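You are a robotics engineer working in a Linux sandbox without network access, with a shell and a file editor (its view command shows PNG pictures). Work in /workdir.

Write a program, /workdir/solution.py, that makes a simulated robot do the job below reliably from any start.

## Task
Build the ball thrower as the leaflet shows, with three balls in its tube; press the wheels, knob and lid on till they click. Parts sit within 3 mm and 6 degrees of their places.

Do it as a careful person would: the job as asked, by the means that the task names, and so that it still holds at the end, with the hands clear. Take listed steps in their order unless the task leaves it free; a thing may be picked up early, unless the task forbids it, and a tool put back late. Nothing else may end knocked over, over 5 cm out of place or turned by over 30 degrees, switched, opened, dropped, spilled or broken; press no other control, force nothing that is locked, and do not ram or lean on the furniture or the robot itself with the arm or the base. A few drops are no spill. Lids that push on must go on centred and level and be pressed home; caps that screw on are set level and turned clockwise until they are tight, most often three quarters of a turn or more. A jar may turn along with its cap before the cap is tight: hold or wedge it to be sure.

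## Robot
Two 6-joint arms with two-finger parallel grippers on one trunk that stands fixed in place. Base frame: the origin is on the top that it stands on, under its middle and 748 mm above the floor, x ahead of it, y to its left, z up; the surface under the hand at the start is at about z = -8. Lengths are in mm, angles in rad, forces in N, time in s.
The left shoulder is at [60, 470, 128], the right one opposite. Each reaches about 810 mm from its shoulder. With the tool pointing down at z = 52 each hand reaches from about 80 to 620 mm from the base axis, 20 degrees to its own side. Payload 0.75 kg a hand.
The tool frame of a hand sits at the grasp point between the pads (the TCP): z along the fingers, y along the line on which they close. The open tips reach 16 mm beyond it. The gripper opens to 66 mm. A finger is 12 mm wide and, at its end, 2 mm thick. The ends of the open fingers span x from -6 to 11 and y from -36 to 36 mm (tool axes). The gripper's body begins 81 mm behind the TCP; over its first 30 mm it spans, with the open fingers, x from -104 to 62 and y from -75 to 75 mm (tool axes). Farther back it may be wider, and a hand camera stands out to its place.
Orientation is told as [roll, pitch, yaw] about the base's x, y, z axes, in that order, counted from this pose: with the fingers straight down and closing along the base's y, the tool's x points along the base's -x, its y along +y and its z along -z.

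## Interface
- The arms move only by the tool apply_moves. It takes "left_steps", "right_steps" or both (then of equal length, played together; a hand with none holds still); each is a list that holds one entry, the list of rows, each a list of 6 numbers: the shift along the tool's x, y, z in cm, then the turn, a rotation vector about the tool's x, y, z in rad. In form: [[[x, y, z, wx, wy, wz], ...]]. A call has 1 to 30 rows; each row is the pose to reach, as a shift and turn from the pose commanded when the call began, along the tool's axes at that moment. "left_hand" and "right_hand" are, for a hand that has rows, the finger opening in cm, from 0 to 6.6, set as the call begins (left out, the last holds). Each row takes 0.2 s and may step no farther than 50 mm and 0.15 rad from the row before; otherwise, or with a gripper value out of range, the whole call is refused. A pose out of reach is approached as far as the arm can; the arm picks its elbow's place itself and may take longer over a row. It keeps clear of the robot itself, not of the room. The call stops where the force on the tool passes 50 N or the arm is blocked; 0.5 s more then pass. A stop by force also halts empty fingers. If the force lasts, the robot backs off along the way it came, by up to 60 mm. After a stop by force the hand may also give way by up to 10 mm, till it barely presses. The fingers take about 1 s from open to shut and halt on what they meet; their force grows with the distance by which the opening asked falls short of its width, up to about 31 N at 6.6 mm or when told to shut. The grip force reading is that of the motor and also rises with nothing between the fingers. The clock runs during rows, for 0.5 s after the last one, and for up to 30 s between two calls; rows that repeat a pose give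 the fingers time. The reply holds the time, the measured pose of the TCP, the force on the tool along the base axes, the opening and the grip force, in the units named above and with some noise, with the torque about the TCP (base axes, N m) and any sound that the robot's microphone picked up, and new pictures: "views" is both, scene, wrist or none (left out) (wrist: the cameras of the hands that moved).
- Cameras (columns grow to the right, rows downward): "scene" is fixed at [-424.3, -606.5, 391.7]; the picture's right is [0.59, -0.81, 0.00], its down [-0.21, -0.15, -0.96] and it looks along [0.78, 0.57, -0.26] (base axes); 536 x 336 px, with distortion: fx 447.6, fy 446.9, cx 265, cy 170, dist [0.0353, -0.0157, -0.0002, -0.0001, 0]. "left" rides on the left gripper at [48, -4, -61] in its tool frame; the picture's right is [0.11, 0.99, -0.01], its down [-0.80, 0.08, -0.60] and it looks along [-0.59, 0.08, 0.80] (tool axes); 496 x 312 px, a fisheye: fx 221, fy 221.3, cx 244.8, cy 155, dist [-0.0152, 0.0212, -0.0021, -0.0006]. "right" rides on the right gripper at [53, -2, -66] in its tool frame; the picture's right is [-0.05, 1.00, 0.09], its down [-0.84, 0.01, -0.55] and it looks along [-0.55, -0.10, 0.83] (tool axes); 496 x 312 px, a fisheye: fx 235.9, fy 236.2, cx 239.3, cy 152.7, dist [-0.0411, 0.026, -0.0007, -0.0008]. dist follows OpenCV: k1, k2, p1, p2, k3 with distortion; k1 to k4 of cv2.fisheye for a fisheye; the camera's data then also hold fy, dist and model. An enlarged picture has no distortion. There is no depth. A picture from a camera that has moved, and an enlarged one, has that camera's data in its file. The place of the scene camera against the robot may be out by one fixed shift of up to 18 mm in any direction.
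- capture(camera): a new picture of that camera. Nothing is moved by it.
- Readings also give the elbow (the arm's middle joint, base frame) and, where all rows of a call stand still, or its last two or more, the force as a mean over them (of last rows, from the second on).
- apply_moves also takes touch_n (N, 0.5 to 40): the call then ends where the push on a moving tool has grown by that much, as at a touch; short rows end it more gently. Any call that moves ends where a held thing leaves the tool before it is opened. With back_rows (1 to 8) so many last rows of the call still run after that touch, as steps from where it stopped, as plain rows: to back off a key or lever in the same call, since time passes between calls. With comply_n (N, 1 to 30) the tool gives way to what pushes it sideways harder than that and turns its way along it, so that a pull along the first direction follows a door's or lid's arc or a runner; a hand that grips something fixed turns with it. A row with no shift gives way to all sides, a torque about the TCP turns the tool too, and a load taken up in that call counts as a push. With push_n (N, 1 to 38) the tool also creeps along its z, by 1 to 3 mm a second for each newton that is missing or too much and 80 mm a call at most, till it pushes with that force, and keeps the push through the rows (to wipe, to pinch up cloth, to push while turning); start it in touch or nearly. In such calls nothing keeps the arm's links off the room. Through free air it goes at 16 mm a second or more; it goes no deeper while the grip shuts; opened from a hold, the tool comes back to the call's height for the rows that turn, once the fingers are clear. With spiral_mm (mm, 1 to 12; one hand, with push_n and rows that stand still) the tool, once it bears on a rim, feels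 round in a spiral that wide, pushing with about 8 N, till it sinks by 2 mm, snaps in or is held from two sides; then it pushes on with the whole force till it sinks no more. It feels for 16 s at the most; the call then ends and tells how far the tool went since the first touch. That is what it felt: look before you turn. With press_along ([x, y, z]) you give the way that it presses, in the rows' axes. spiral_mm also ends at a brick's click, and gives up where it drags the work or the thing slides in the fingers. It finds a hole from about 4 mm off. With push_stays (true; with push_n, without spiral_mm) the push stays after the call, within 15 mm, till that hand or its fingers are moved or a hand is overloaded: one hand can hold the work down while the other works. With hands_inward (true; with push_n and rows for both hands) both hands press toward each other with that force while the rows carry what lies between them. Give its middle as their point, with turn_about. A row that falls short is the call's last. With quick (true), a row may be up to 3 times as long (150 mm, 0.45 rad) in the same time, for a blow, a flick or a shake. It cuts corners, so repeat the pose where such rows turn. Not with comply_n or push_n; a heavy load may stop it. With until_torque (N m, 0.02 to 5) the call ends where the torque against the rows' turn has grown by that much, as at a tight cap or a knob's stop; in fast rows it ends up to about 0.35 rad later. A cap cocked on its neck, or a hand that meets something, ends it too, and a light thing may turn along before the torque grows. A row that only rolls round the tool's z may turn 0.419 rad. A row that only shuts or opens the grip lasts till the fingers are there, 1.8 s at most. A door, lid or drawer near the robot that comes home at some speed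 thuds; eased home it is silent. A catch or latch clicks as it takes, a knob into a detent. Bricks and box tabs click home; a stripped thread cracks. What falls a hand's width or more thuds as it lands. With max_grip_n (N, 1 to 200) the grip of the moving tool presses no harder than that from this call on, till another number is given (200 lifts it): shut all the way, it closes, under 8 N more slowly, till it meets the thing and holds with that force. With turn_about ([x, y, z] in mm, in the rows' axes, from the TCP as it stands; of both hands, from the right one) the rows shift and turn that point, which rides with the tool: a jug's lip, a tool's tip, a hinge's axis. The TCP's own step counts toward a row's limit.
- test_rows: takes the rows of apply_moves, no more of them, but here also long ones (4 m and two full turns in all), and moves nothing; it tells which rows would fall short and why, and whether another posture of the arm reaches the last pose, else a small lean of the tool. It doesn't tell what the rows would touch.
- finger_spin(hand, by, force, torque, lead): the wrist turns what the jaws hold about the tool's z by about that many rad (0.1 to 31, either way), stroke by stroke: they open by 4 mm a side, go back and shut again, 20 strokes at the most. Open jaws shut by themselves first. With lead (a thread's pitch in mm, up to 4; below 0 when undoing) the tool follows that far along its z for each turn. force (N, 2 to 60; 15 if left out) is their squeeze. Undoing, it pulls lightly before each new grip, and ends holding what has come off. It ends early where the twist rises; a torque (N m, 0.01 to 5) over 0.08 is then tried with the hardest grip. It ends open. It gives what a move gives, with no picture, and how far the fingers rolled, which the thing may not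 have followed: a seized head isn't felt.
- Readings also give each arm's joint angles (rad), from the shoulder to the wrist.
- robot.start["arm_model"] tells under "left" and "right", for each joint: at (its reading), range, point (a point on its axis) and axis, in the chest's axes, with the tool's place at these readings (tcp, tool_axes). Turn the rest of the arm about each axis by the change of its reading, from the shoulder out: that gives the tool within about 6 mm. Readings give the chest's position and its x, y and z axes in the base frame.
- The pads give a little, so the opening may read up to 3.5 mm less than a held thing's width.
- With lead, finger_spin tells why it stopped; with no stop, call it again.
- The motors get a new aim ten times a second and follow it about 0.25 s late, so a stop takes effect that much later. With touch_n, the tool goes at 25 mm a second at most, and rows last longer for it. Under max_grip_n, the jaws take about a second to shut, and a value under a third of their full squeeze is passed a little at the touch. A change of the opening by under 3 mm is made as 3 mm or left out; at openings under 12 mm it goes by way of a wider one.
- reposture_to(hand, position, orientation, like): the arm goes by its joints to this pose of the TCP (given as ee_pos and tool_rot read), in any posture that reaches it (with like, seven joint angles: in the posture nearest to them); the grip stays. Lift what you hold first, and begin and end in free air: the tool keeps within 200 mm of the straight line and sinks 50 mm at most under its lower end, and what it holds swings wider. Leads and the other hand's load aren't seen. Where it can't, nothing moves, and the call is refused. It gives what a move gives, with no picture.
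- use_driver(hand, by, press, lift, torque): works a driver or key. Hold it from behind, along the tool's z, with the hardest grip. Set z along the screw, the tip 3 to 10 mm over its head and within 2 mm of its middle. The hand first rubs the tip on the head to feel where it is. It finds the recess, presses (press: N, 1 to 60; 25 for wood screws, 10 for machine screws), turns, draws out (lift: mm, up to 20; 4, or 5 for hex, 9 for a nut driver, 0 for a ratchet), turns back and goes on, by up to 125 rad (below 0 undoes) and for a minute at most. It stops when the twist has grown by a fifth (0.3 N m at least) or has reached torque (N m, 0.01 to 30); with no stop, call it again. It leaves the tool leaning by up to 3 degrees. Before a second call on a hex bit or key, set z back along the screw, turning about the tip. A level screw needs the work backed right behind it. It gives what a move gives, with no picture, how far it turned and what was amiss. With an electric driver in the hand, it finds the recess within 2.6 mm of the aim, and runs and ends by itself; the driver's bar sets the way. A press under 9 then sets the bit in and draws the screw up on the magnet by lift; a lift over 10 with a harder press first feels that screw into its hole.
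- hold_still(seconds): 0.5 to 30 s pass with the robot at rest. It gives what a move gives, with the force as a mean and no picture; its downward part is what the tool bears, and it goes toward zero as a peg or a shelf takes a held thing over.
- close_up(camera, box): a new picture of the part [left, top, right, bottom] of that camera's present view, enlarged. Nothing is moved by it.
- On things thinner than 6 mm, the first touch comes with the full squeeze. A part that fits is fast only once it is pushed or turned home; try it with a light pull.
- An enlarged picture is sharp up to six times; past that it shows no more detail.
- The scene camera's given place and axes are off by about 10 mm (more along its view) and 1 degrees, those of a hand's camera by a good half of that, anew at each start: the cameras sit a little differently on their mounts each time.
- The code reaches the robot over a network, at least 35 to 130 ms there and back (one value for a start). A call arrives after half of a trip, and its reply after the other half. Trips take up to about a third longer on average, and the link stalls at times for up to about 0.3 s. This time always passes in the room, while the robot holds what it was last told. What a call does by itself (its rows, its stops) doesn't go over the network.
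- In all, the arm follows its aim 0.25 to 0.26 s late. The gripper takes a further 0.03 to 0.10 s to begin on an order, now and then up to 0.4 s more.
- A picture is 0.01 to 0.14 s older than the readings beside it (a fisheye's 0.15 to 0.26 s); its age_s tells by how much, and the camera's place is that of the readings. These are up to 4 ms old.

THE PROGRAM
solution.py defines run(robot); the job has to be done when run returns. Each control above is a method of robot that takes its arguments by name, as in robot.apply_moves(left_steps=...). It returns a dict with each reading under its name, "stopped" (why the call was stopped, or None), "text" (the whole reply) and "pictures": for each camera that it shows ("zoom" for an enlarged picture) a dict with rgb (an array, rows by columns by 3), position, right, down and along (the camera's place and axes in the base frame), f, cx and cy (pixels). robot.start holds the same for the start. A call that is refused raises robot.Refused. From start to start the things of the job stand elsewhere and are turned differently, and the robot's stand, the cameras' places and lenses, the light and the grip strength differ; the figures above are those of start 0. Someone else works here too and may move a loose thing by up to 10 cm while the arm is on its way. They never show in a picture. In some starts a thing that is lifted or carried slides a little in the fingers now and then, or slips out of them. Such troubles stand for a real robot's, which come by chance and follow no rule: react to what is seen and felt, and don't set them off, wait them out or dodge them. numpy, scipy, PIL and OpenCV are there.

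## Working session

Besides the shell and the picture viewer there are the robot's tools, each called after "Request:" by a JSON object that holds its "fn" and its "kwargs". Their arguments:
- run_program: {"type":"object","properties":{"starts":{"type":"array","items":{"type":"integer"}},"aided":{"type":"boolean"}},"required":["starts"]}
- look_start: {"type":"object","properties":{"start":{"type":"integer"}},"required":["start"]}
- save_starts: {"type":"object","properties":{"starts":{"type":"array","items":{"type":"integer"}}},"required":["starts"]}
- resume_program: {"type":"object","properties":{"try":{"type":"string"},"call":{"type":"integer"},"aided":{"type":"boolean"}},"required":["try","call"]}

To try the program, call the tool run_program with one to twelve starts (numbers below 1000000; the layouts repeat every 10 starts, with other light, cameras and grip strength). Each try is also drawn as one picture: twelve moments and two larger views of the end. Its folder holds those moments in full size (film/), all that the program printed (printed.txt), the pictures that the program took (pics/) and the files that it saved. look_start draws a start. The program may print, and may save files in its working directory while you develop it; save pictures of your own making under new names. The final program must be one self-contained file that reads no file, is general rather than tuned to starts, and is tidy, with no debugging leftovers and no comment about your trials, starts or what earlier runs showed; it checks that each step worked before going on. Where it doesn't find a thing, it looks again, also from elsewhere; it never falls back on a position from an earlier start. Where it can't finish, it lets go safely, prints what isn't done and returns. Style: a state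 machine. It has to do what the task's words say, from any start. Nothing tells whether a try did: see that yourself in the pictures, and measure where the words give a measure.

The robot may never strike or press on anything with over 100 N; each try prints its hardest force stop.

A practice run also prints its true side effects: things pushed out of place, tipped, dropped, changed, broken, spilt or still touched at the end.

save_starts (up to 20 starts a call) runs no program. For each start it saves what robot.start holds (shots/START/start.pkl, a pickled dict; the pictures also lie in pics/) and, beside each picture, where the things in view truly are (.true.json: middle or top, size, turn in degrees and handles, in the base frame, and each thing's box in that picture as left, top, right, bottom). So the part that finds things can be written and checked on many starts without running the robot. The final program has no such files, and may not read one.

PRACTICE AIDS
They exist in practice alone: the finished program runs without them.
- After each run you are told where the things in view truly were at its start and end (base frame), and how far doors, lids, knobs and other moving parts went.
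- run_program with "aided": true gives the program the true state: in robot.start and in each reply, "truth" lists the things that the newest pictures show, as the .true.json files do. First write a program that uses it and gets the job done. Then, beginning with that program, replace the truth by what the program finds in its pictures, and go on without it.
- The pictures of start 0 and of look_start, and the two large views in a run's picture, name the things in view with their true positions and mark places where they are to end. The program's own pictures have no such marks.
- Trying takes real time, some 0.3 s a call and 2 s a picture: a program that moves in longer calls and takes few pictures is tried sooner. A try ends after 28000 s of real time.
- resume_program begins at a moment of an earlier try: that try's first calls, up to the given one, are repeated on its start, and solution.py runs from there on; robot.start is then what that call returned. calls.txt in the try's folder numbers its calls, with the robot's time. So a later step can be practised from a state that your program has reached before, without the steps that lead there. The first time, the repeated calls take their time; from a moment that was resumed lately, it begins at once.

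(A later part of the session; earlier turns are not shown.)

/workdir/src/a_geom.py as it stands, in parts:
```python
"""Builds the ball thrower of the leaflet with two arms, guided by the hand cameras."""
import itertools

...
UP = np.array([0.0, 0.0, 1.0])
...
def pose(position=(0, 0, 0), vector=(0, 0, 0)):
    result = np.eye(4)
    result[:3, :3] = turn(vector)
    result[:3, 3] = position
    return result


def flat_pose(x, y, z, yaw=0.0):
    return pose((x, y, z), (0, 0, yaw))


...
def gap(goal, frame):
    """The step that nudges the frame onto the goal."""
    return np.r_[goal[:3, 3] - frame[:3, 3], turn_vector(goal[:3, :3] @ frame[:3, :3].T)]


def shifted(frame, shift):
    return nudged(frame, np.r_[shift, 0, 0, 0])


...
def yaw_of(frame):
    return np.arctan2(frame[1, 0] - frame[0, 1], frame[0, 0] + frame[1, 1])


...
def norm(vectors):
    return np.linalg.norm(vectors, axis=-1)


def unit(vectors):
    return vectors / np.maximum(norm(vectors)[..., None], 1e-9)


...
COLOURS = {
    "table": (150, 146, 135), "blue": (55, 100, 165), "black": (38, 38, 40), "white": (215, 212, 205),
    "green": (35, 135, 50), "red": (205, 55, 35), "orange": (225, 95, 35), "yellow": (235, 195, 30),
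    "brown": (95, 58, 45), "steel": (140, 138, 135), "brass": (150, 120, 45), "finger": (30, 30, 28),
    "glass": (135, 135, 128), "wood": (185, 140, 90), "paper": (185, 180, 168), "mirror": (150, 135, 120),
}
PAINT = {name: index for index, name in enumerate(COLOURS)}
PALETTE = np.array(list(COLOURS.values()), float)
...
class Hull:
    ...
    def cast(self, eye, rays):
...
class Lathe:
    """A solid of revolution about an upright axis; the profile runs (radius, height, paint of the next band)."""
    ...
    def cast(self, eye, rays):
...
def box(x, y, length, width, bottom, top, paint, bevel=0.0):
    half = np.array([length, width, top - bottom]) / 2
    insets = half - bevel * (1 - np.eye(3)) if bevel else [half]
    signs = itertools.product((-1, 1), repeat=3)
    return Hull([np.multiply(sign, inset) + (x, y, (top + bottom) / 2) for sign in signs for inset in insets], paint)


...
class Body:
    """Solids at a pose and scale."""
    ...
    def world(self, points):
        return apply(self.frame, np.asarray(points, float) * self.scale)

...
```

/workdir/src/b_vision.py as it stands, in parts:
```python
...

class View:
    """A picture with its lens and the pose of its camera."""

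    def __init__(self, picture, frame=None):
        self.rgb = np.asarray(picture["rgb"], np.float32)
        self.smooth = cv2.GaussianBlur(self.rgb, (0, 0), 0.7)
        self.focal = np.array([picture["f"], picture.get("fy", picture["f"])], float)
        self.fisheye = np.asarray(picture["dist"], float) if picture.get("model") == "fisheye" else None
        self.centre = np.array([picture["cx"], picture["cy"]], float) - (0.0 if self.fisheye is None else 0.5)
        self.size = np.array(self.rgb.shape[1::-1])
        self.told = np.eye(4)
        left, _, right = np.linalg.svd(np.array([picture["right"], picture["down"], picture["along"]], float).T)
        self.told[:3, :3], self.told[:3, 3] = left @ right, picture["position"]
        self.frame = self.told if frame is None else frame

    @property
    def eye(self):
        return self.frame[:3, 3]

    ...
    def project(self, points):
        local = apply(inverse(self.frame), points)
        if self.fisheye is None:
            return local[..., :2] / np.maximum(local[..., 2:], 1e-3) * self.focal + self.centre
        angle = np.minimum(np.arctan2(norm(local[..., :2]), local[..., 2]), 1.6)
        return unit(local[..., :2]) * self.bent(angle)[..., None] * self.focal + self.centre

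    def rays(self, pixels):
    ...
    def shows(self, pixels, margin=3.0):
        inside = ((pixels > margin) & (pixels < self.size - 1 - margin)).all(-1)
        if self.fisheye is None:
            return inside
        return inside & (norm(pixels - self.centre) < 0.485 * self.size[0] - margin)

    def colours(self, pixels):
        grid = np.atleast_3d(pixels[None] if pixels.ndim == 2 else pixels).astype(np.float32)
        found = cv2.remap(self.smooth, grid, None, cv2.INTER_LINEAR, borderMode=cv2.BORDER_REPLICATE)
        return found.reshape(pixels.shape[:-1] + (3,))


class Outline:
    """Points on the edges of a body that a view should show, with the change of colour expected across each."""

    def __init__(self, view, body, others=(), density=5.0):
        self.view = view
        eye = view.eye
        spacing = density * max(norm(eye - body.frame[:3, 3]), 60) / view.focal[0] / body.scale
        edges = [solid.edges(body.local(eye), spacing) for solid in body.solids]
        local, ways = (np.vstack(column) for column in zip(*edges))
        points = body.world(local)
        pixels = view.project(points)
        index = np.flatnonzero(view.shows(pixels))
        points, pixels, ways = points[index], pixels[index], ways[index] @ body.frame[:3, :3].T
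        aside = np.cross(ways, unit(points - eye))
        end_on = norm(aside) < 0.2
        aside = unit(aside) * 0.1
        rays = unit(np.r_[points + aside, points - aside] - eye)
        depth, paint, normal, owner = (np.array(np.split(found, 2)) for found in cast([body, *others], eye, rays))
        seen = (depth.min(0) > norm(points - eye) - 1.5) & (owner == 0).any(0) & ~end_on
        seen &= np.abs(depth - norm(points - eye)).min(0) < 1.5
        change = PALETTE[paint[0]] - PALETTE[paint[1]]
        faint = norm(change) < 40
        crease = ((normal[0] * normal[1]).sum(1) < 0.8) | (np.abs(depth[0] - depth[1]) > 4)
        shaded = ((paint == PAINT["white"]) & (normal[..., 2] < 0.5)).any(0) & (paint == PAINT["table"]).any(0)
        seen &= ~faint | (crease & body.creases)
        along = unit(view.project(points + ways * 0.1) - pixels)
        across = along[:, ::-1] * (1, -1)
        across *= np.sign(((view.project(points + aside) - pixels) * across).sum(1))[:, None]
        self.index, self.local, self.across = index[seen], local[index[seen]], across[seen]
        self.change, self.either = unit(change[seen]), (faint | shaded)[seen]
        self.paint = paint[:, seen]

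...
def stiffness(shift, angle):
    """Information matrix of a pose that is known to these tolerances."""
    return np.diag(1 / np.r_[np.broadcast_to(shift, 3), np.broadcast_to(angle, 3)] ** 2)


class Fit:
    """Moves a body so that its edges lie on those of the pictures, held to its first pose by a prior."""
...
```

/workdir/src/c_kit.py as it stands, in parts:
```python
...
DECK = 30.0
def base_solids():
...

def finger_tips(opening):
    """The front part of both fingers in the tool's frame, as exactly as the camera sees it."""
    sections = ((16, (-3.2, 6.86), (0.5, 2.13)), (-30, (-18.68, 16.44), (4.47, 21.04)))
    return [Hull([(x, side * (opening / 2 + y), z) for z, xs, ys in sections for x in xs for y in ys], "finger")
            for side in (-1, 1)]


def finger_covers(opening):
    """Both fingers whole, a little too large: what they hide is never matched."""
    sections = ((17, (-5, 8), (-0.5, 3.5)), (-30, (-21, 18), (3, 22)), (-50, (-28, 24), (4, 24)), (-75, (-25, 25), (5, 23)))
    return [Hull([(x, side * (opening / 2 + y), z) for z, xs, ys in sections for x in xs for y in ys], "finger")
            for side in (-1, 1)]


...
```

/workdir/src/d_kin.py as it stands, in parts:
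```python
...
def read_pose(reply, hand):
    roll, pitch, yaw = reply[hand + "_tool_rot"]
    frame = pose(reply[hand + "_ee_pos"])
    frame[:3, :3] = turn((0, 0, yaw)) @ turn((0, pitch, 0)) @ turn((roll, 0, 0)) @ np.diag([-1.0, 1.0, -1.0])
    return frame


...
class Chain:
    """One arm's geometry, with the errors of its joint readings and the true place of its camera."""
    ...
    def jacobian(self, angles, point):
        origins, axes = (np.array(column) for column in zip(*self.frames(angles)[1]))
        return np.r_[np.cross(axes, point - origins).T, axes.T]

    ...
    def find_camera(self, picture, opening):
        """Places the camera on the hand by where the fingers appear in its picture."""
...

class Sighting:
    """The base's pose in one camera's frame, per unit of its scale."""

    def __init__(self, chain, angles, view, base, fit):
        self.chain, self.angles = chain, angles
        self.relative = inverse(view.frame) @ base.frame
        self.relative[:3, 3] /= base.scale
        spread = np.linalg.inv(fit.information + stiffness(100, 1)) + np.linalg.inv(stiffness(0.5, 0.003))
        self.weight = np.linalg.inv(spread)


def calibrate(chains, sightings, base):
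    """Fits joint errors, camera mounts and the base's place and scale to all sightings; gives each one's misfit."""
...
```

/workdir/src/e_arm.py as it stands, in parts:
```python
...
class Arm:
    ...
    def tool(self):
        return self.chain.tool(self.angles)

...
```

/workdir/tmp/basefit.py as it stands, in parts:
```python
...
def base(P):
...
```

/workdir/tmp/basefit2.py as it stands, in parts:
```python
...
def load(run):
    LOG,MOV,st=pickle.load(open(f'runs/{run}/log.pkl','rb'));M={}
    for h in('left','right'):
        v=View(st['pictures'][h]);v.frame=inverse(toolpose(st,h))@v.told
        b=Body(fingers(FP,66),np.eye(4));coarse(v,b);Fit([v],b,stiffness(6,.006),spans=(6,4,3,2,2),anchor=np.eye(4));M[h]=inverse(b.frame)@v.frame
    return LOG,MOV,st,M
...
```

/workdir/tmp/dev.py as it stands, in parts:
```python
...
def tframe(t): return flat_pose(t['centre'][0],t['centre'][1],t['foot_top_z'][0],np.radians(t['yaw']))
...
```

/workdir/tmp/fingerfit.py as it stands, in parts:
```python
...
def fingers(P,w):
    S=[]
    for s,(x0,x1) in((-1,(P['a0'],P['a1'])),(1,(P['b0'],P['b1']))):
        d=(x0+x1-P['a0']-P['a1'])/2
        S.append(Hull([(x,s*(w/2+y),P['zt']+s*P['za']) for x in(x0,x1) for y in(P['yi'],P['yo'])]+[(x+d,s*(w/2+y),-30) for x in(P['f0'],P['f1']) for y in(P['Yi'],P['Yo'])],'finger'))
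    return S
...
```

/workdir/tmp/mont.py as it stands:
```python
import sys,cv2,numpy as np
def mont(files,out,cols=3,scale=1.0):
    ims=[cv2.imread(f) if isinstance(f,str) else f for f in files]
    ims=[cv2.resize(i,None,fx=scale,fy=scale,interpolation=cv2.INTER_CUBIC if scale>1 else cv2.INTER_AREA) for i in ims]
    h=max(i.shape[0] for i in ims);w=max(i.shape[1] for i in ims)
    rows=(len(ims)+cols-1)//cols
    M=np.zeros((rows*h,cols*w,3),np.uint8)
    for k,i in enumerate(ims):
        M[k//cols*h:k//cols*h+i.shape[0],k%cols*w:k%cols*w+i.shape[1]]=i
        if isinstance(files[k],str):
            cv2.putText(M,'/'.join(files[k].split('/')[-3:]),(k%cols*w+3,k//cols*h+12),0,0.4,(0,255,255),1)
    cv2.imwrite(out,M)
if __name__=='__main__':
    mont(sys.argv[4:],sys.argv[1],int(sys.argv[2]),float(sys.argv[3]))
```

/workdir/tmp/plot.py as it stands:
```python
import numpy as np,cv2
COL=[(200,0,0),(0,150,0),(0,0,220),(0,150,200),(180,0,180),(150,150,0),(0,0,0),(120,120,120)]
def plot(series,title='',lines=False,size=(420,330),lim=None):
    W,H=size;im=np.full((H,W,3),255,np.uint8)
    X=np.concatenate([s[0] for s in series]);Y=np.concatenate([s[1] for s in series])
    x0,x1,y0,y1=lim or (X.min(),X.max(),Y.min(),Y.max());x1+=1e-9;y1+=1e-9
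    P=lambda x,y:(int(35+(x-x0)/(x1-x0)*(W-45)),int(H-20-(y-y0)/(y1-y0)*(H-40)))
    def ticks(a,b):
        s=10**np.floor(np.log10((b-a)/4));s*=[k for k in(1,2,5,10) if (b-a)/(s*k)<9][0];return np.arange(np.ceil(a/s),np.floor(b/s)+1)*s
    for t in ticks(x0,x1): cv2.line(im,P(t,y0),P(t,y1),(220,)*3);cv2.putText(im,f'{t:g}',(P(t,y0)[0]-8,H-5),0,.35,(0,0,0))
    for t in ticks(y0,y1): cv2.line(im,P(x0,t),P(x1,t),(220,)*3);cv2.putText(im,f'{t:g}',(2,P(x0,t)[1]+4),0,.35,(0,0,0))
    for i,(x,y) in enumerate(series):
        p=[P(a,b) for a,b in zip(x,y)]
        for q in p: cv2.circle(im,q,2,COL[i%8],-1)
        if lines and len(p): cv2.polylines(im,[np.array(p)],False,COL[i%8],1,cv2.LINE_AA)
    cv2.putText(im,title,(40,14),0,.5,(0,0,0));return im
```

View /workdir/tmp/m.png

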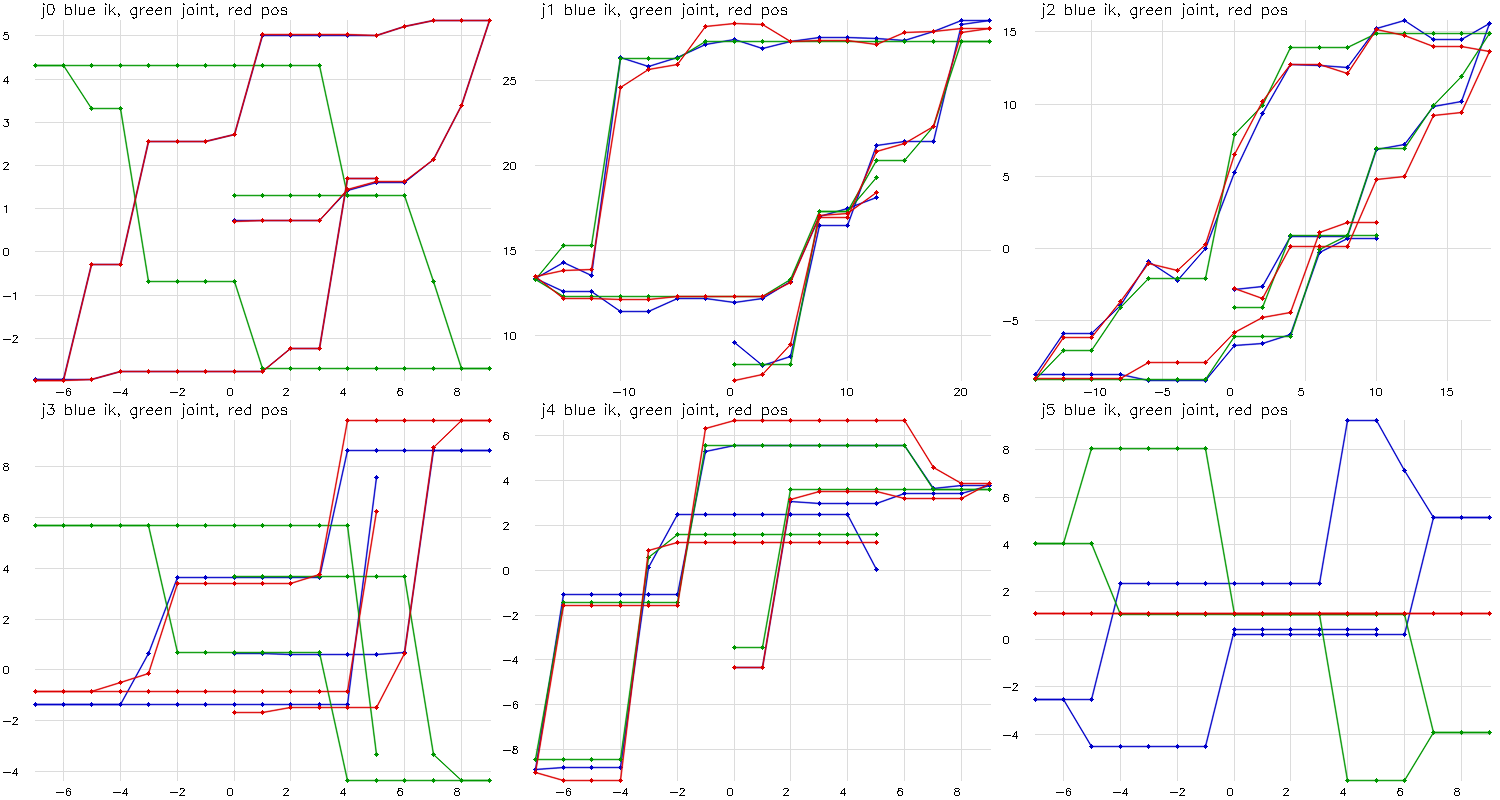

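```bash
cd /workdir && cat > tmp/press.py <<'EOF'
from dev import *
M,st=pickle.load(open('runs/008_start21/log.pkl','rb'));c=Chain(st,'left')
np.set_printoptions(precision=1)
for n,aim,read,r in M:
    if n=='press' or n[0]=='c':
        F=read_pose(r,'left');J=c.jacobian(read,F[:3,3]);J[:3]/=1000
        print(n,c.tool(aim)[2,3].round(1),r['left_ee_pos'],r['left_force'],(aim-read)*1e3,-J.T@np.r_[r['left_force'],r['left_ft_torque']])
print(M[-1][3]['text'],M[-1][3].keys())
EOF
python3 tmp/press.py
```

```text
press 47.9 [128.5, 68.1, 44.7] [0.8, 2.4, 0.1] [-4.4 -3.6 -6.4 -4.8 -2.4 -2.1] [-0.5 -0.1 -0.7 -0.2 -0.4  0. ]
press 40.4 [130.1, 68.2, 40.7] [0.1, -0.1, 0.7] [ 1.1 -1.6  3.6 -5.7  0.8  1.9] [ 0.   0.2  0.1 -0.1 -0.1 -0. ]
press 37.4 [130.0, 68.3, 37.7] [0.6, -0.7, 1.4] [ 1.3 -1.2  3.  -5.7  1.   2.1] [-0.2  0.6  0.6 -0.1  0.1 -0. ]
press 34.4 [130.0, 68.8, 34.4] [0.1, -1.5, 1.6] [ 1.3 -1.4  2.2 -6.1  0.1  2.3] [ 0.1  0.7  0.8  0.   0.2 -0. ]
press 31.4 [130.0, 68.4, 31.4] [0.4, -0.5, 1.0] [ 1.4 -2.4  3.9 -6.1 -0.6  2.5] [-0.1  0.4  0.4 -0.   0.   0. ]
press 28.4 [130.1, 67.8, 28.8] [1.3, 0.0, 0.1] [ 1.3 -2.3  5.2 -5.7 -0.2  2.1] [-0.5 -0.  -0.  -0.2 -0.1  0. ]
press 25.4 [130.6, 69.2, 24.1] [-0.4, 0.8, 0.4] [-0.2 -3.9  1.1 -6.6  1.6  1.1] [ 0.1  0.1 -0.2  0.  -0.1 -0. ]
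press 22.4 [130.5, 69.8, 21.0] [-0.9, 0.2, 0.4] [-0.7 -5.2  3.  -5.3 -4.1 -2.1] [ 0.4  0.1 -0.1  0.1 -0.1 -0. ]
press 19.4 [128.1, 68.6, 19.0] [1.0, -1.5, 1.9] [-3.6 -4.4  5.7 -4.8 -5.7 -3.3] [-0.3  0.9  1.1 -0.2  0.3  0. ]
press 16.4 [129.6, 68.2, 16.0] [0.0, -0.4, 1.0] [ 1.9 -6.1  8.5 -4.8 -6.9  0.3] [ 0.   0.4  0.3  0.   0.  -0. ]
press 13.4 [129.8, 68.2, 14.7] [-1.2, 1.7, 9.4] [  1.4  -2.9  10.2  -4.8 -11.8  -0.2] [ 0.4  3.5  1.5  0.2 -0.5 -0. ]
press 10.4 [129.8, 68.1, 14.6] [-1.2, 6.3, 15.1] [  1.3   3.5  11.5  -4.4 -17.5  -2.5] [ 0.1  5.2  1.1  0.1 -1.5 -0. ]
press 7.4 [129.9, 68.3, 14.6] [-2.4, 8.6, 21.0] [  1.3  14.2   6.   -5.1 -14.5  -9.2] [ 0.5  7.4  1.7  0.2 -1.9 -0.1]
press 4.4 [129.9, 68.3, 14.6] [-2.3, 11.8, 23.8] [  1.3  20.1   8.5  -5.1 -22.9  -9.2] [ 0.2  8.1  1.1  0.1 -2.6 -0.1]
press 1.3 [129.9, 68.3, 14.5] [-3.6, 15.0, 32.0] [  1.3  25.9  10.8  -5.1 -31.   -9.2] [ 0.5 10.9  1.7  0.2 -3.5 -0.1]
c0 1.3 [130.1, 68.3, 14.5] [-6.6, 13.7, 35.4] [ 28.2  26.4  10.    1.4 -29.6 -16. ] [ 1.9 12.4  2.9  0.8 -3.3 -0.2]
c0 1.3 [129.9, 68.3, 14.5] [-2.8, 15.3, 33.9] [  0.1  26.8   9.4  -2.3 -28.8 -11. ] [ 0.2 11.8  2.3  0.2 -3.3 -0.1]
c0 1.3 [129.7, 68.3, 14.6] [2.1, 13.9, 35.0] [-27.1  28.6   6.8  -7.9 -25.1  -7. ] [-1.8 12.4  3.3 -0.6 -3.  -0. ]
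c0 1.3 [129.9, 68.4, 14.5] [-1.2, 10.1, 32.7] [  0.7  29.3   5.1  -3.8 -22.8 -11.5] [-0.  11.9  3.9 -0.  -2.3 -0.2]
c1 -4.7 [129.9, 68.4, 14.5] [-2.9, 14.7, 34.4] [  0.7  44.3   5.1  -3.8 -22.8 -11.5] [ 0.3 12.1  2.7  0.2 -3.1 -0.1]
c1 1.3 [129.9, 68.3, 14.6] [-2.1, 11.9, 25.9] [  0.9  28.2   7.4  -4.3 -25.9 -11. ] [ 0.2  9.   1.7  0.1 -2.5 -0.2]
c1 7.5 [129.9, 68.4, 14.6] [-1.3, 10.8, 22.6] [  0.7  14.5   5.2  -3.8 -23.1 -11.5] [-0.1  7.7  1.2 -0.  -2.4 -0.1]
c1 1.3 [129.9, 68.3, 14.5] [-3.8, 14.5, 28.1] [  0.9  28.    7.3  -4.3 -25.6 -11. ] [ 0.7  9.6  1.2  0.3 -3.1 -0.1]
c2 -2.2 [130.0, 68.3, 14.5] [-2.1, 10.9, 39.5] [ -1.3  27.6  23.    0.6 -26.6 -16. ] [ 0.2 14.5  5.2  0.2 -2.5 -0.1]
c2 1.3 [129.9, 68.3, 14.5] [-4.1, 17.3, 32.2] [ -0.   27.8   7.6  -1.8 -26.1 -13.4] [ 0.6 10.8  1.   0.3 -3.8 -0.1]
c2 5.0 [129.9, 68.3, 14.5] [-4.3, 22.2, 30.0] [  1.3  25.9  -4.2  -5.1 -31.  -11.2] [ 0.3  9.3 -1.4  0.2 -4.8 -0.1]
c2 1.3 [129.9, 68.3, 14.5] [-2.3, 15.2, 35.9] [  1.3  25.9  10.8  -5.1 -31.  -11.2] [ 0.  12.4  2.6  0.1 -3.5 -0.2]
c3 1.5 [129.3, 68.3, 14.4] [-6.7, 13.3, 30.9] [ 18.1  26.5   8.9   6.3 -29.   -6. ] [ 1.8 10.6  1.9  0.9 -3.2 -0. ]
c3 1.3 [129.9, 68.1, 14.5] [-2.0, 14.6, 33.7] [  1.1  26.4   9.9  -4.6 -28.6 -21.6] [ 0.  11.7  2.4 -0.  -3.3 -0.3]
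c3 1.5 [130.5, 68.2, 14.8] [1.4, 15.0, 28.4] [-15.3  27.9   8.3 -16.8 -27.  -24.8] [-1.4  9.6  1.2 -0.6 -3.2 -0.2]
c3 1.3 [130.0, 68.3, 14.7] [-3.9, 14.6, 29.8] [ -0.7  28.1   8.   -0.7 -26.9  -6.7] [ 0.6 10.1  1.3  0.4 -3.3 -0. ]
c4 1.4 [130.1, 68.1, 14.5] [-2.7, 10.1, 25.9] [  0.7  26.3  10.1  -4.8 -13.7  -2.9] [ 0.4  9.2  2.3  0.3 -2.2 -0. ]
c4 1.3 [130.1, 68.1, 14.4] [-4.2, 14.5, 36.3] [  0.6  27.2   8.3  -4.3 -25.7  -3.3] [ 0.8 12.7  2.9  0.4 -3.3 -0.1]
c4 1.4 [130.2, 68.0, 14.4] [-4.1, 21.1, 40.5] [ -0.6  26.7   9.1  -1.9 -41.4  -6.9] [ 0.2 13.5  1.4  0.3 -4.8 -0.1]
c4 1.3 [130.2, 68.0, 14.4] [-3.2, 15.2, 33.0] [  0.3  26.9   8.8  -4.3 -25.9  -6.6] [ 0.3 11.4  2.1  0.3 -3.3 -0.1]
c5 1.3 [130.2, 68.0, 14.4] [-3.1, 13.2, 28.9] [  0.3  26.9   8.8  -4.2 -25.9   6.4] [ 0.3  9.9  1.7  0.3 -3.  -0. ]
c5 1.3 [130.2, 68.0, 14.5] [-4.2, 16.9, 29.4] [ -0.6  26.9   9.2  -1.8 -26.7 -16. ] [ 0.6  9.7  0.4  0.3 -3.7 -0.1]
c5 1.3 [130.1, 68.0, 14.4] [-2.3, 12.7, 34.4] [  1.1  27.    8.5  -5.5 -25.7 -27.2] [ 0.3 12.2  3.3  0.1 -2.9 -0.2]
c5 1.3 [130.1, 68.1, 14.5] [-3.1, 15.0, 28.6] [  1.   27.5   8.2  -5.5 -25.8  -5.2] [ 0.3  9.7  1.1  0.2 -3.3 -0.1]
t: 249.2
left_ee_pos: [130.1, 68.1, 14.5]
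left_tool_rot: [-0.009, -0.003, 0.0]
left_force: [-3.1, 15.0, 28.6]
left_ft_torque: [0.2, 0.3, -0.07]
left_grip_width: 0.0
left_grasp_force: 15.7
left_joint angles: [1.4, 0.36, 0.0, 1.829, -0.002, 0.944, 1.4]
left_elbow: [88.0, 311.0, 387.9]
right_ee_pos: [299.0, -469.9, 250.0]
right_tool_rot: [-0.006, 0.003, 1.576]
right_force: [1.1, -0.5, 0.6]
right_ft_torque: [-0.03, 0.0, 0.03]
right_grip_width: 66.0
right_grasp_force: 0.1
right_joint angles: [0.003, -0.398, 0.0, 1.894, -0.003, 1.639, -1.573]
right_elbow: [-1.1, -470.0, 428.0]
left joints allow a turn about the tool's z of: [4.363, -1.571]
chest position: [-0.1, 0.2, 128.0]
chest axes: [[1.0, 0.0, 0.0001], [0.0, 1.0, 0.0001], [-0.0001, -0.0001, 1.0]] dict_keys(['stopped', 'text', 't', 'left_ee_pos', 'left_tool_rot', 'left_force', 'left_ft_torque', 'left_grip_width', 'left_grasp_force', 'left_joint angles', 'left_elbow', 'right_ee_pos', 'right_tool_rot', 'right_force', 'right_ft_torque', 'right_grip_width', 'right_grasp_force', 'right_joint angles', 'right_elbow', "left joints allow a turn about the tool's z of", 'chest position', 'chest axes'])
```

```bash
cd /workdir
cat > tmp/show.py <<'EOF'
from dev import *
S,M,st=pickle.load(open(f'runs/007_start{sys.argv[1]}/log.pkl','rb'))
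mont([cv2.resize(s['pic']['rgb'][:,:,::-1],None,fx=.8,fy=.8,interpolation=cv2.INTER_AREA) for s in S],'tmp/m.png',5)
EOF
python3 tmp/show.py 4
```

```text
(no output)
```

View /workdir/tmp/m.png

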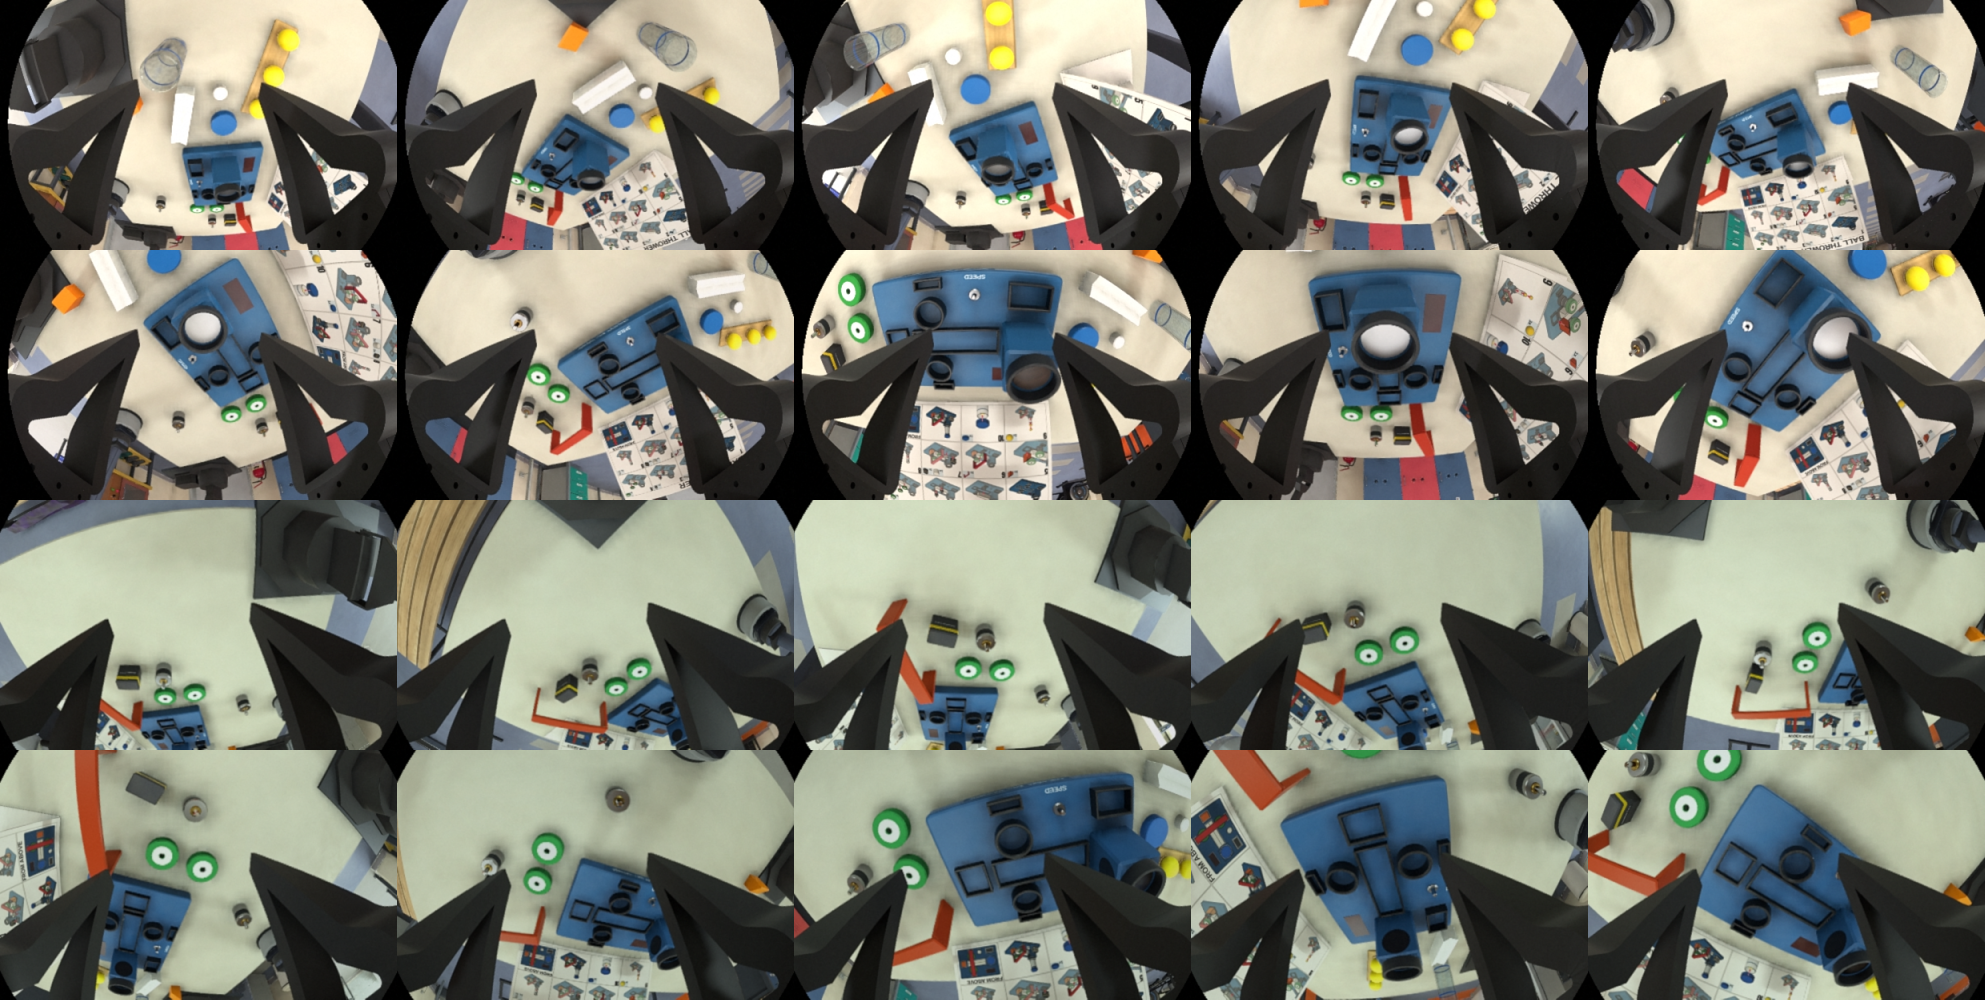

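```bash
cd /workdir && python3 - <<'EOF'
import re
p='src/b_vision.py';s=open(p).read()
s=s.replace('''class View:
    """A picture with its lens and the pose of its camera."""
''','''def tone(rgb):
    """Colour on a log scale, with brightness counting less than hue."""
    level = np.log(rgb + 14)
    return level - 0.6 * level.mean(-1, keepdims=True)


TONES = tone(PALETTE)


def sample(image, pixels):
    grid = pixels.reshape(-1, pixels.shape[-2], 2).astype(np.float32)
    found = cv2.remap(image, grid, None, cv2.INTER_LINEAR, borderMode=cv2.BORDER_REPLICATE)
    return found.reshape(pixels.shape[:-1] + image.shape[2:])


class View:
    """A picture with its lens and the pose of its camera."""
''')
s=s.replace('''        self.frame = self.told if frame is None else frame
''','''        self.frame = self.told if frame is None else frame
        self.fingers = []
''')
s=s.replace('''    def colours(self, pixels):
        grid = np.atleast_3d(pixels[None] if pixels.ndim == 2 else pixels).astype(np.float32)
        found = cv2.remap(self.smooth, grid, None, cv2.INTER_LINEAR, borderMode=cv2.BORDER_REPLICATE)
        return found.reshape(pixels.shape[:-1] + (3,))
''','''    def colours(self, pixels):
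        return sample(self.smooth, pixels)

    @functools.cached_property
    def tones(self):
        """The picture's tones, balanced so that its commonest pale colour is the table's."""
        colours = self.smooth[::4, ::4].reshape(-1, 3)
        pale = colours[colours.min(1) >= 0.6 * np.percentile(colours.min(1), 95)]
        return tone(self.smooth * COLOURS["table"] / np.maximum(np.median(pale, 0), 1)).astype(np.float32)

    def likeness(self, paint):
        return np.clip(1 - norm(self.tones - TONES[paint]) / norm(TONES[paint] - TONES[0]), 0, 1).astype(np.float32)
''')
s=s.replace('cast([body, *others], eye, rays)','cast([body, *others, *view.fingers], eye, rays)')
open(p,'w').write(s)
p='src/a_geom.py';s=open(p).read()
s=s.replace('import itertools','import functools\nimport itertools');open(p,'w').write(s)
p='src/d_kin.py';s=open(p).read()
s=s.replace('''class Sighting:
    """The base's pose in one camera's frame, per unit of its scale."""

    def __init__(self, chain, angles, view, base, fit):
        self.chain, self.angles = chain, angles
''','''class Shot(View):
    """A picture of a hand's camera, with the joint readings that it was taken at."""

    def __init__(self, picture, chain, read, opening):
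        super().__init__(picture)
        self.chain, self.read = chain, read
        self.fingers = [Body(finger_covers(opening))]
        self.place()

    def place(self):
        self.fingers[0].frame = self.chain.tool(self.read + self.chain.offsets)
        self.frame = self.fingers[0].frame @ self.chain.mount


class Sighting:
    """The base's pose in one camera's frame, per unit of its scale."""

    def __init__(self, view, base, fit):
        self.chain, self.angles = view.chain, view.read
''');open(p,'w').write(s)
EOF
cat > src/f_find.py <<'EOF'
# ---------------------------------------------------------------- finding things anywhere on the table

CELL = 4.0
GRID = np.stack(np.meshgrid(np.arange(-20, 680, CELL), np.arange(-620, 620, CELL), [0.0], indexing="ij"), -1)[:, :, 0]


def around(reach, step, heights=(0.0,)):
    line = np.arange(-(reach // step), reach // step + 1) * step
    return np.array([(x, y, z) for x in line for y in line for z in heights if np.hypot(x, y) <= reach + step / 2])


def contrast(views, body, others, shifts, width, density=5.0):
    """For each shift of the body, the share of its outline across which the pictures change colour as they should."""
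    total, count = np.zeros(len(shifts)), 8
    for view in views:
        outline = Outline(view, body, others, density)
        if not len(outline.local):
            continue
        points = body.world(outline.local)
        pixels = view.project(points)
        pixels = pixels + np.tensordot(shifts, view.project(points + np.eye(3)[:, None]) - pixels, 1)
        aside = outline.across * max(1.3, width * view.focal[0] / norm(view.eye - body.frame[:3, 3]))
        step = sample(view.tones, pixels + aside) - sample(view.tones, pixels - aside)
        expected = TONES[outline.paint[0]] - TONES[outline.paint[1]]
        along = (step * unit(expected)).sum(-1)
        match = np.clip(along / (0.7 * norm(expected) + 1e-6), 0, 1) * (along / (norm(step) + 1e-6)) ** 2
        total += np.where(outline.either, 0.6 * np.minimum(norm(step) / 0.2, 1), match).sum(1)
        count += len(points)
    return total / count


def hints(views, paint, height, blur, others=()):
    """Map over the table of how much the views agree that this paint is at this height."""
    total, weight, points = np.zeros(GRID.shape[:2]), 0.1, GRID + UP * height
    for view in views:
        coarse = np.stack(np.meshgrid(*(np.arange(0, size, 6) for size in view.size)), -1)
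        depth = cast([*others, *view.fingers], view.eye, view.rays(coarse.reshape(-1, 2)))[0]
        depth = cv2.erode(depth.reshape(coarse.shape[:2]).astype(np.float32), np.ones((2, 2)))
        pixels, away = view.project(points), norm(points - view.eye)
        worth = view.shows(pixels) * (sample(depth, np.ceil(pixels / 6)) > away) * (300 / away) ** 3
        total, weight = total + worth * sample(view.likeness(PAINT[paint]), pixels), weight + worth
    return cv2.GaussianBlur(total / weight, (0, 0), blur / CELL)


def peaks(chart, apart, count):
    chart = chart.copy()
    for _ in range(count):
        spot = GRID[np.unravel_index(chart.argmax(), chart.shape)]
        chart[norm(GRID - spot) < apart] = -1
        yield spot


def sight_base(view, base, reach, turns, others=()):
    """Searches one view for the base near its supposed pose; gives the best body and its fit."""
    shifts, guesses = around(reach, 6, (-20, 0, 20) if reach > 20 else (0,)), []
    for angle in turns:
        rough = Body(BASE_BULK, base.frame @ flat_pose(0, 0, 0, angle), base.scale)
        scores = contrast([view], rough, others, shifts, 7, density=8)
        guesses.append((scores.max(), shifted(rough.frame, shifts[scores.argmax()])))
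    found = []
    for _, frame in sorted(guesses, key=lambda guess: -guess[0])[:1 + len(turns) // 8]:
        body = Body(base.solids, frame, base.scale)
        found.append((body, Fit([view], body, stiffness(30, 0.08), others, (12, 8, 5, 3, 2))))
    return max(found, key=lambda pair: pair[1].share * min(pair[1].count, 150))


EOF
python3 - <<'EOF'
p='/workdir/src/c_kit.py';s=open(p).read()
s=s.replace('''def finger_tips''','''BASE_BULK = [box(0, 0, 269, 198.6, 2, DECK, "blue"), box(-88, 0, 62, 62, DECK, 108, "blue"),
             Lathe([(30, 108, "black"), (30, 125, "black"), (23, 125, "mirror"), (0, 125)], -88, 0)]


def finger_tips''',1);open(p,'w').write(s)
EOF
cat > tmp/t_base.py <<'EOF'
from dev import *
def load(n):
    S,M,st=pickle.load(open(f'runs/007_start{n}/log.pkl','rb'))
    C={h:Chain(st,h) for h in('left','right')};T={}
    for s in S:
        for t in s['truth'] or []: T[t['name'],tuple(t['centre'])]=t
    ok=[]
    for h in C:
        for i,s in enumerate([s for s in S if s['hand']==h]):
            if C[h].find_camera(s['pic'],s['opening']): break
        ok.append(i)
    return [Shot(s['pic'],C[s['hand']],s['read'],s['opening']) for s in S],C,list(T.values()),ok
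def one(n):
    V,C,T,ok=load(n);t0=time.time();tb=[t for t in T if 'base' in t['name']][0]
    chart=hints(V[:7],'blue',25,60);chart[(np.abs(GRID[...,1])>300)|(GRID[...,0]>520)]=0
    spot=next(peaks(chart,100,1));base=Body(base_solids(),pose(spot))
    def seen(v): 
        P=base.world(around(120,20)+UP*30);return (v.shows(v.project(P))&(cast(v.fingers,v.eye,unit(P-v.eye))[3]<0)).mean()/norm(v.eye-spot)
    order=sorted(V,key=lambda v:-seen(v));SS=[];sh=[]
    for v in order:
        own=sum(s.chain is v.chain for s in SS)
        b,f=sight_base(v,base,*((60,np.arange(48)*np.pi/24) if not SS else (70,(-.12,0,.12)) if own<1 else (40,(-.06,0,.06)) if own<3 else (12,(0,))))
        sh.append(f.share)
        if f.share>.55 and f.count>60:
            if not SS: base.frame=flat_pose(*b.frame[:3,3],yaw_of(b.frame))
            SS.append(Sighting(v,b,f))
            for c in C.values():
                if not hasattr(c,'m0'): c.m0=c.mount
                c.mount=c.m0;c.offsets=np.zeros(6)
            base.scale=1.;mis=calibrate(list(C.values()),SS,base)
            for u in V: u.place()
    print(n,ok,spot[:2]-tb['centre'][:2],'err',gap(base.frame,tframe(tb))[[0,1,2,5]],'scale %.3f'%(base.scale/(tb['size'][0]/270)),len(SS),'t %.0f'%(time.time()-t0),'\n  ',(np.array(sh)*100).astype(int),'mis',mis.max().round(1),np.median(mis).round(1),flush=True)
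    pickle.dump(dict(off={h:C[h].offsets for h in C},mount={h:C[h].mount for h in C},frame=base.frame,scale=base.scale),open(f'tmp/cal{n}.pkl','wb'))
STARTS=[20,21,22,23,4,25,26,27,28,29,10,13]
if __name__=='__main__':
    import multiprocessing as mp
    mp.Pool(2).map(one,[int(a) for a in sys.argv[1:]] or STARTS,1)
EOF
time python3 tmp/t_base.py
```

```text
20 [0, 0] [23. 73.] err [-3.81 -3.24  3.51 -0.01] scale 0.999 19 t 3 
   [84 84 73 88 89 79 86 76 91 83 68 87 89 81 87 82 78 81 86 89] mis 1.6 0.7
21 [0, 0] [-10.  24.] err [-1.85  1.62  1.74 -0.01] scale 1.000 20 t 4 
   [66 80 81 69 77 78 87 87 83 88 78 73 91 77 90 84 84 86 92 95] mis 2.1 0.6
22 [0, 0] [-3. 28.] err [ 2.56  0.32  1.03 -0.  ] scale 1.000 20 t 3 
   [83 74 73 79 80 74 85 86 86 86 84 91 83 84 95 83 92 80 91 95] mis 1.9 0.6
23 [0, 0] [ 8. 20.] err [ 0.54  2.22  1.37 -0.  ] scale 0.996 20 t 3 
   [71 74 76 76 82 75 86 87 84 83 89 90 82 88 85 83 87 92 86 95] mis 1.3 0.6
4 [0, 0] [-6. 42.] err [-2.78 -2.68  1.21 -0.02] scale 1.001 20 t 3 
   [83 84 76 83 86 74 76 85 86 92 89 86 89 85 85 82 81 80 94 95] mis 1.2 0.7
25 [0, 0] [ 8. 47.] err [2.57 0.54 0.72 0.01] scale 1.003 20 t 3 
   [89 80 75 82 85 79 90 84 88 82 81 90 85 87 85 85 84 76 90 87] mis 2.9 0.6
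26 [0, 0] [-3. 58.] err [ 3.37 -0.05 -1.34 -0.01] scale 0.995 20 t 3 
   [80 75 66 81 78 74 67 87 88 89 89 84 82 86 78 92 84 82 94 92] mis 2.5 0.9
27 [0, 0] [-21.  24.] err [ 6.96 -2.01  2.05 -0.02] scale 0.997 20 t 3 
   [68 78 74 80 80 75 74 80 83 85 83 86 90 83 82 85 84 85 86 91] mis 1.9 0.6
28 [0, 0] [18. 48.] err [0.07 0.89 1.69 0.  ] scale 0.995 20 t 3 
   [79 76 76 81 80 87 86 77 86 83 88 85 94 91 78 85 84 93 94 95] mis 1.6 0.8
29 [0, 0] [ 4. 29.] err [3.42 0.4  1.3  0.01] scale 1.002 20 t 3 
   [78 78 81 79 78 83 85 85 80 90 82 90 89 85 88 94 87 90 97 98] mis 1.0 0.5
10 [0, 0] [31. 57.] err [-3.34 -2.47  2.34 -0.  ] scale 0.998 20 t 4 
   [84 79 80 86 79 81 88 88 76 90 80 85 89 81 86 88 81 81 88 93] mis 1.7 0.8
13 [0, 0] [12. 28.] err [ 0.69  2.61  1.45 -0.  ] scale 0.999 19 t 3 
   [74 70 76 80 81 77 85 89 92 84 90 84 89 94 84 93 93 84 93 96] mis 1.6 0.6
real	0m23.248s
user	0m44.636s
sys	0m0.394s
```

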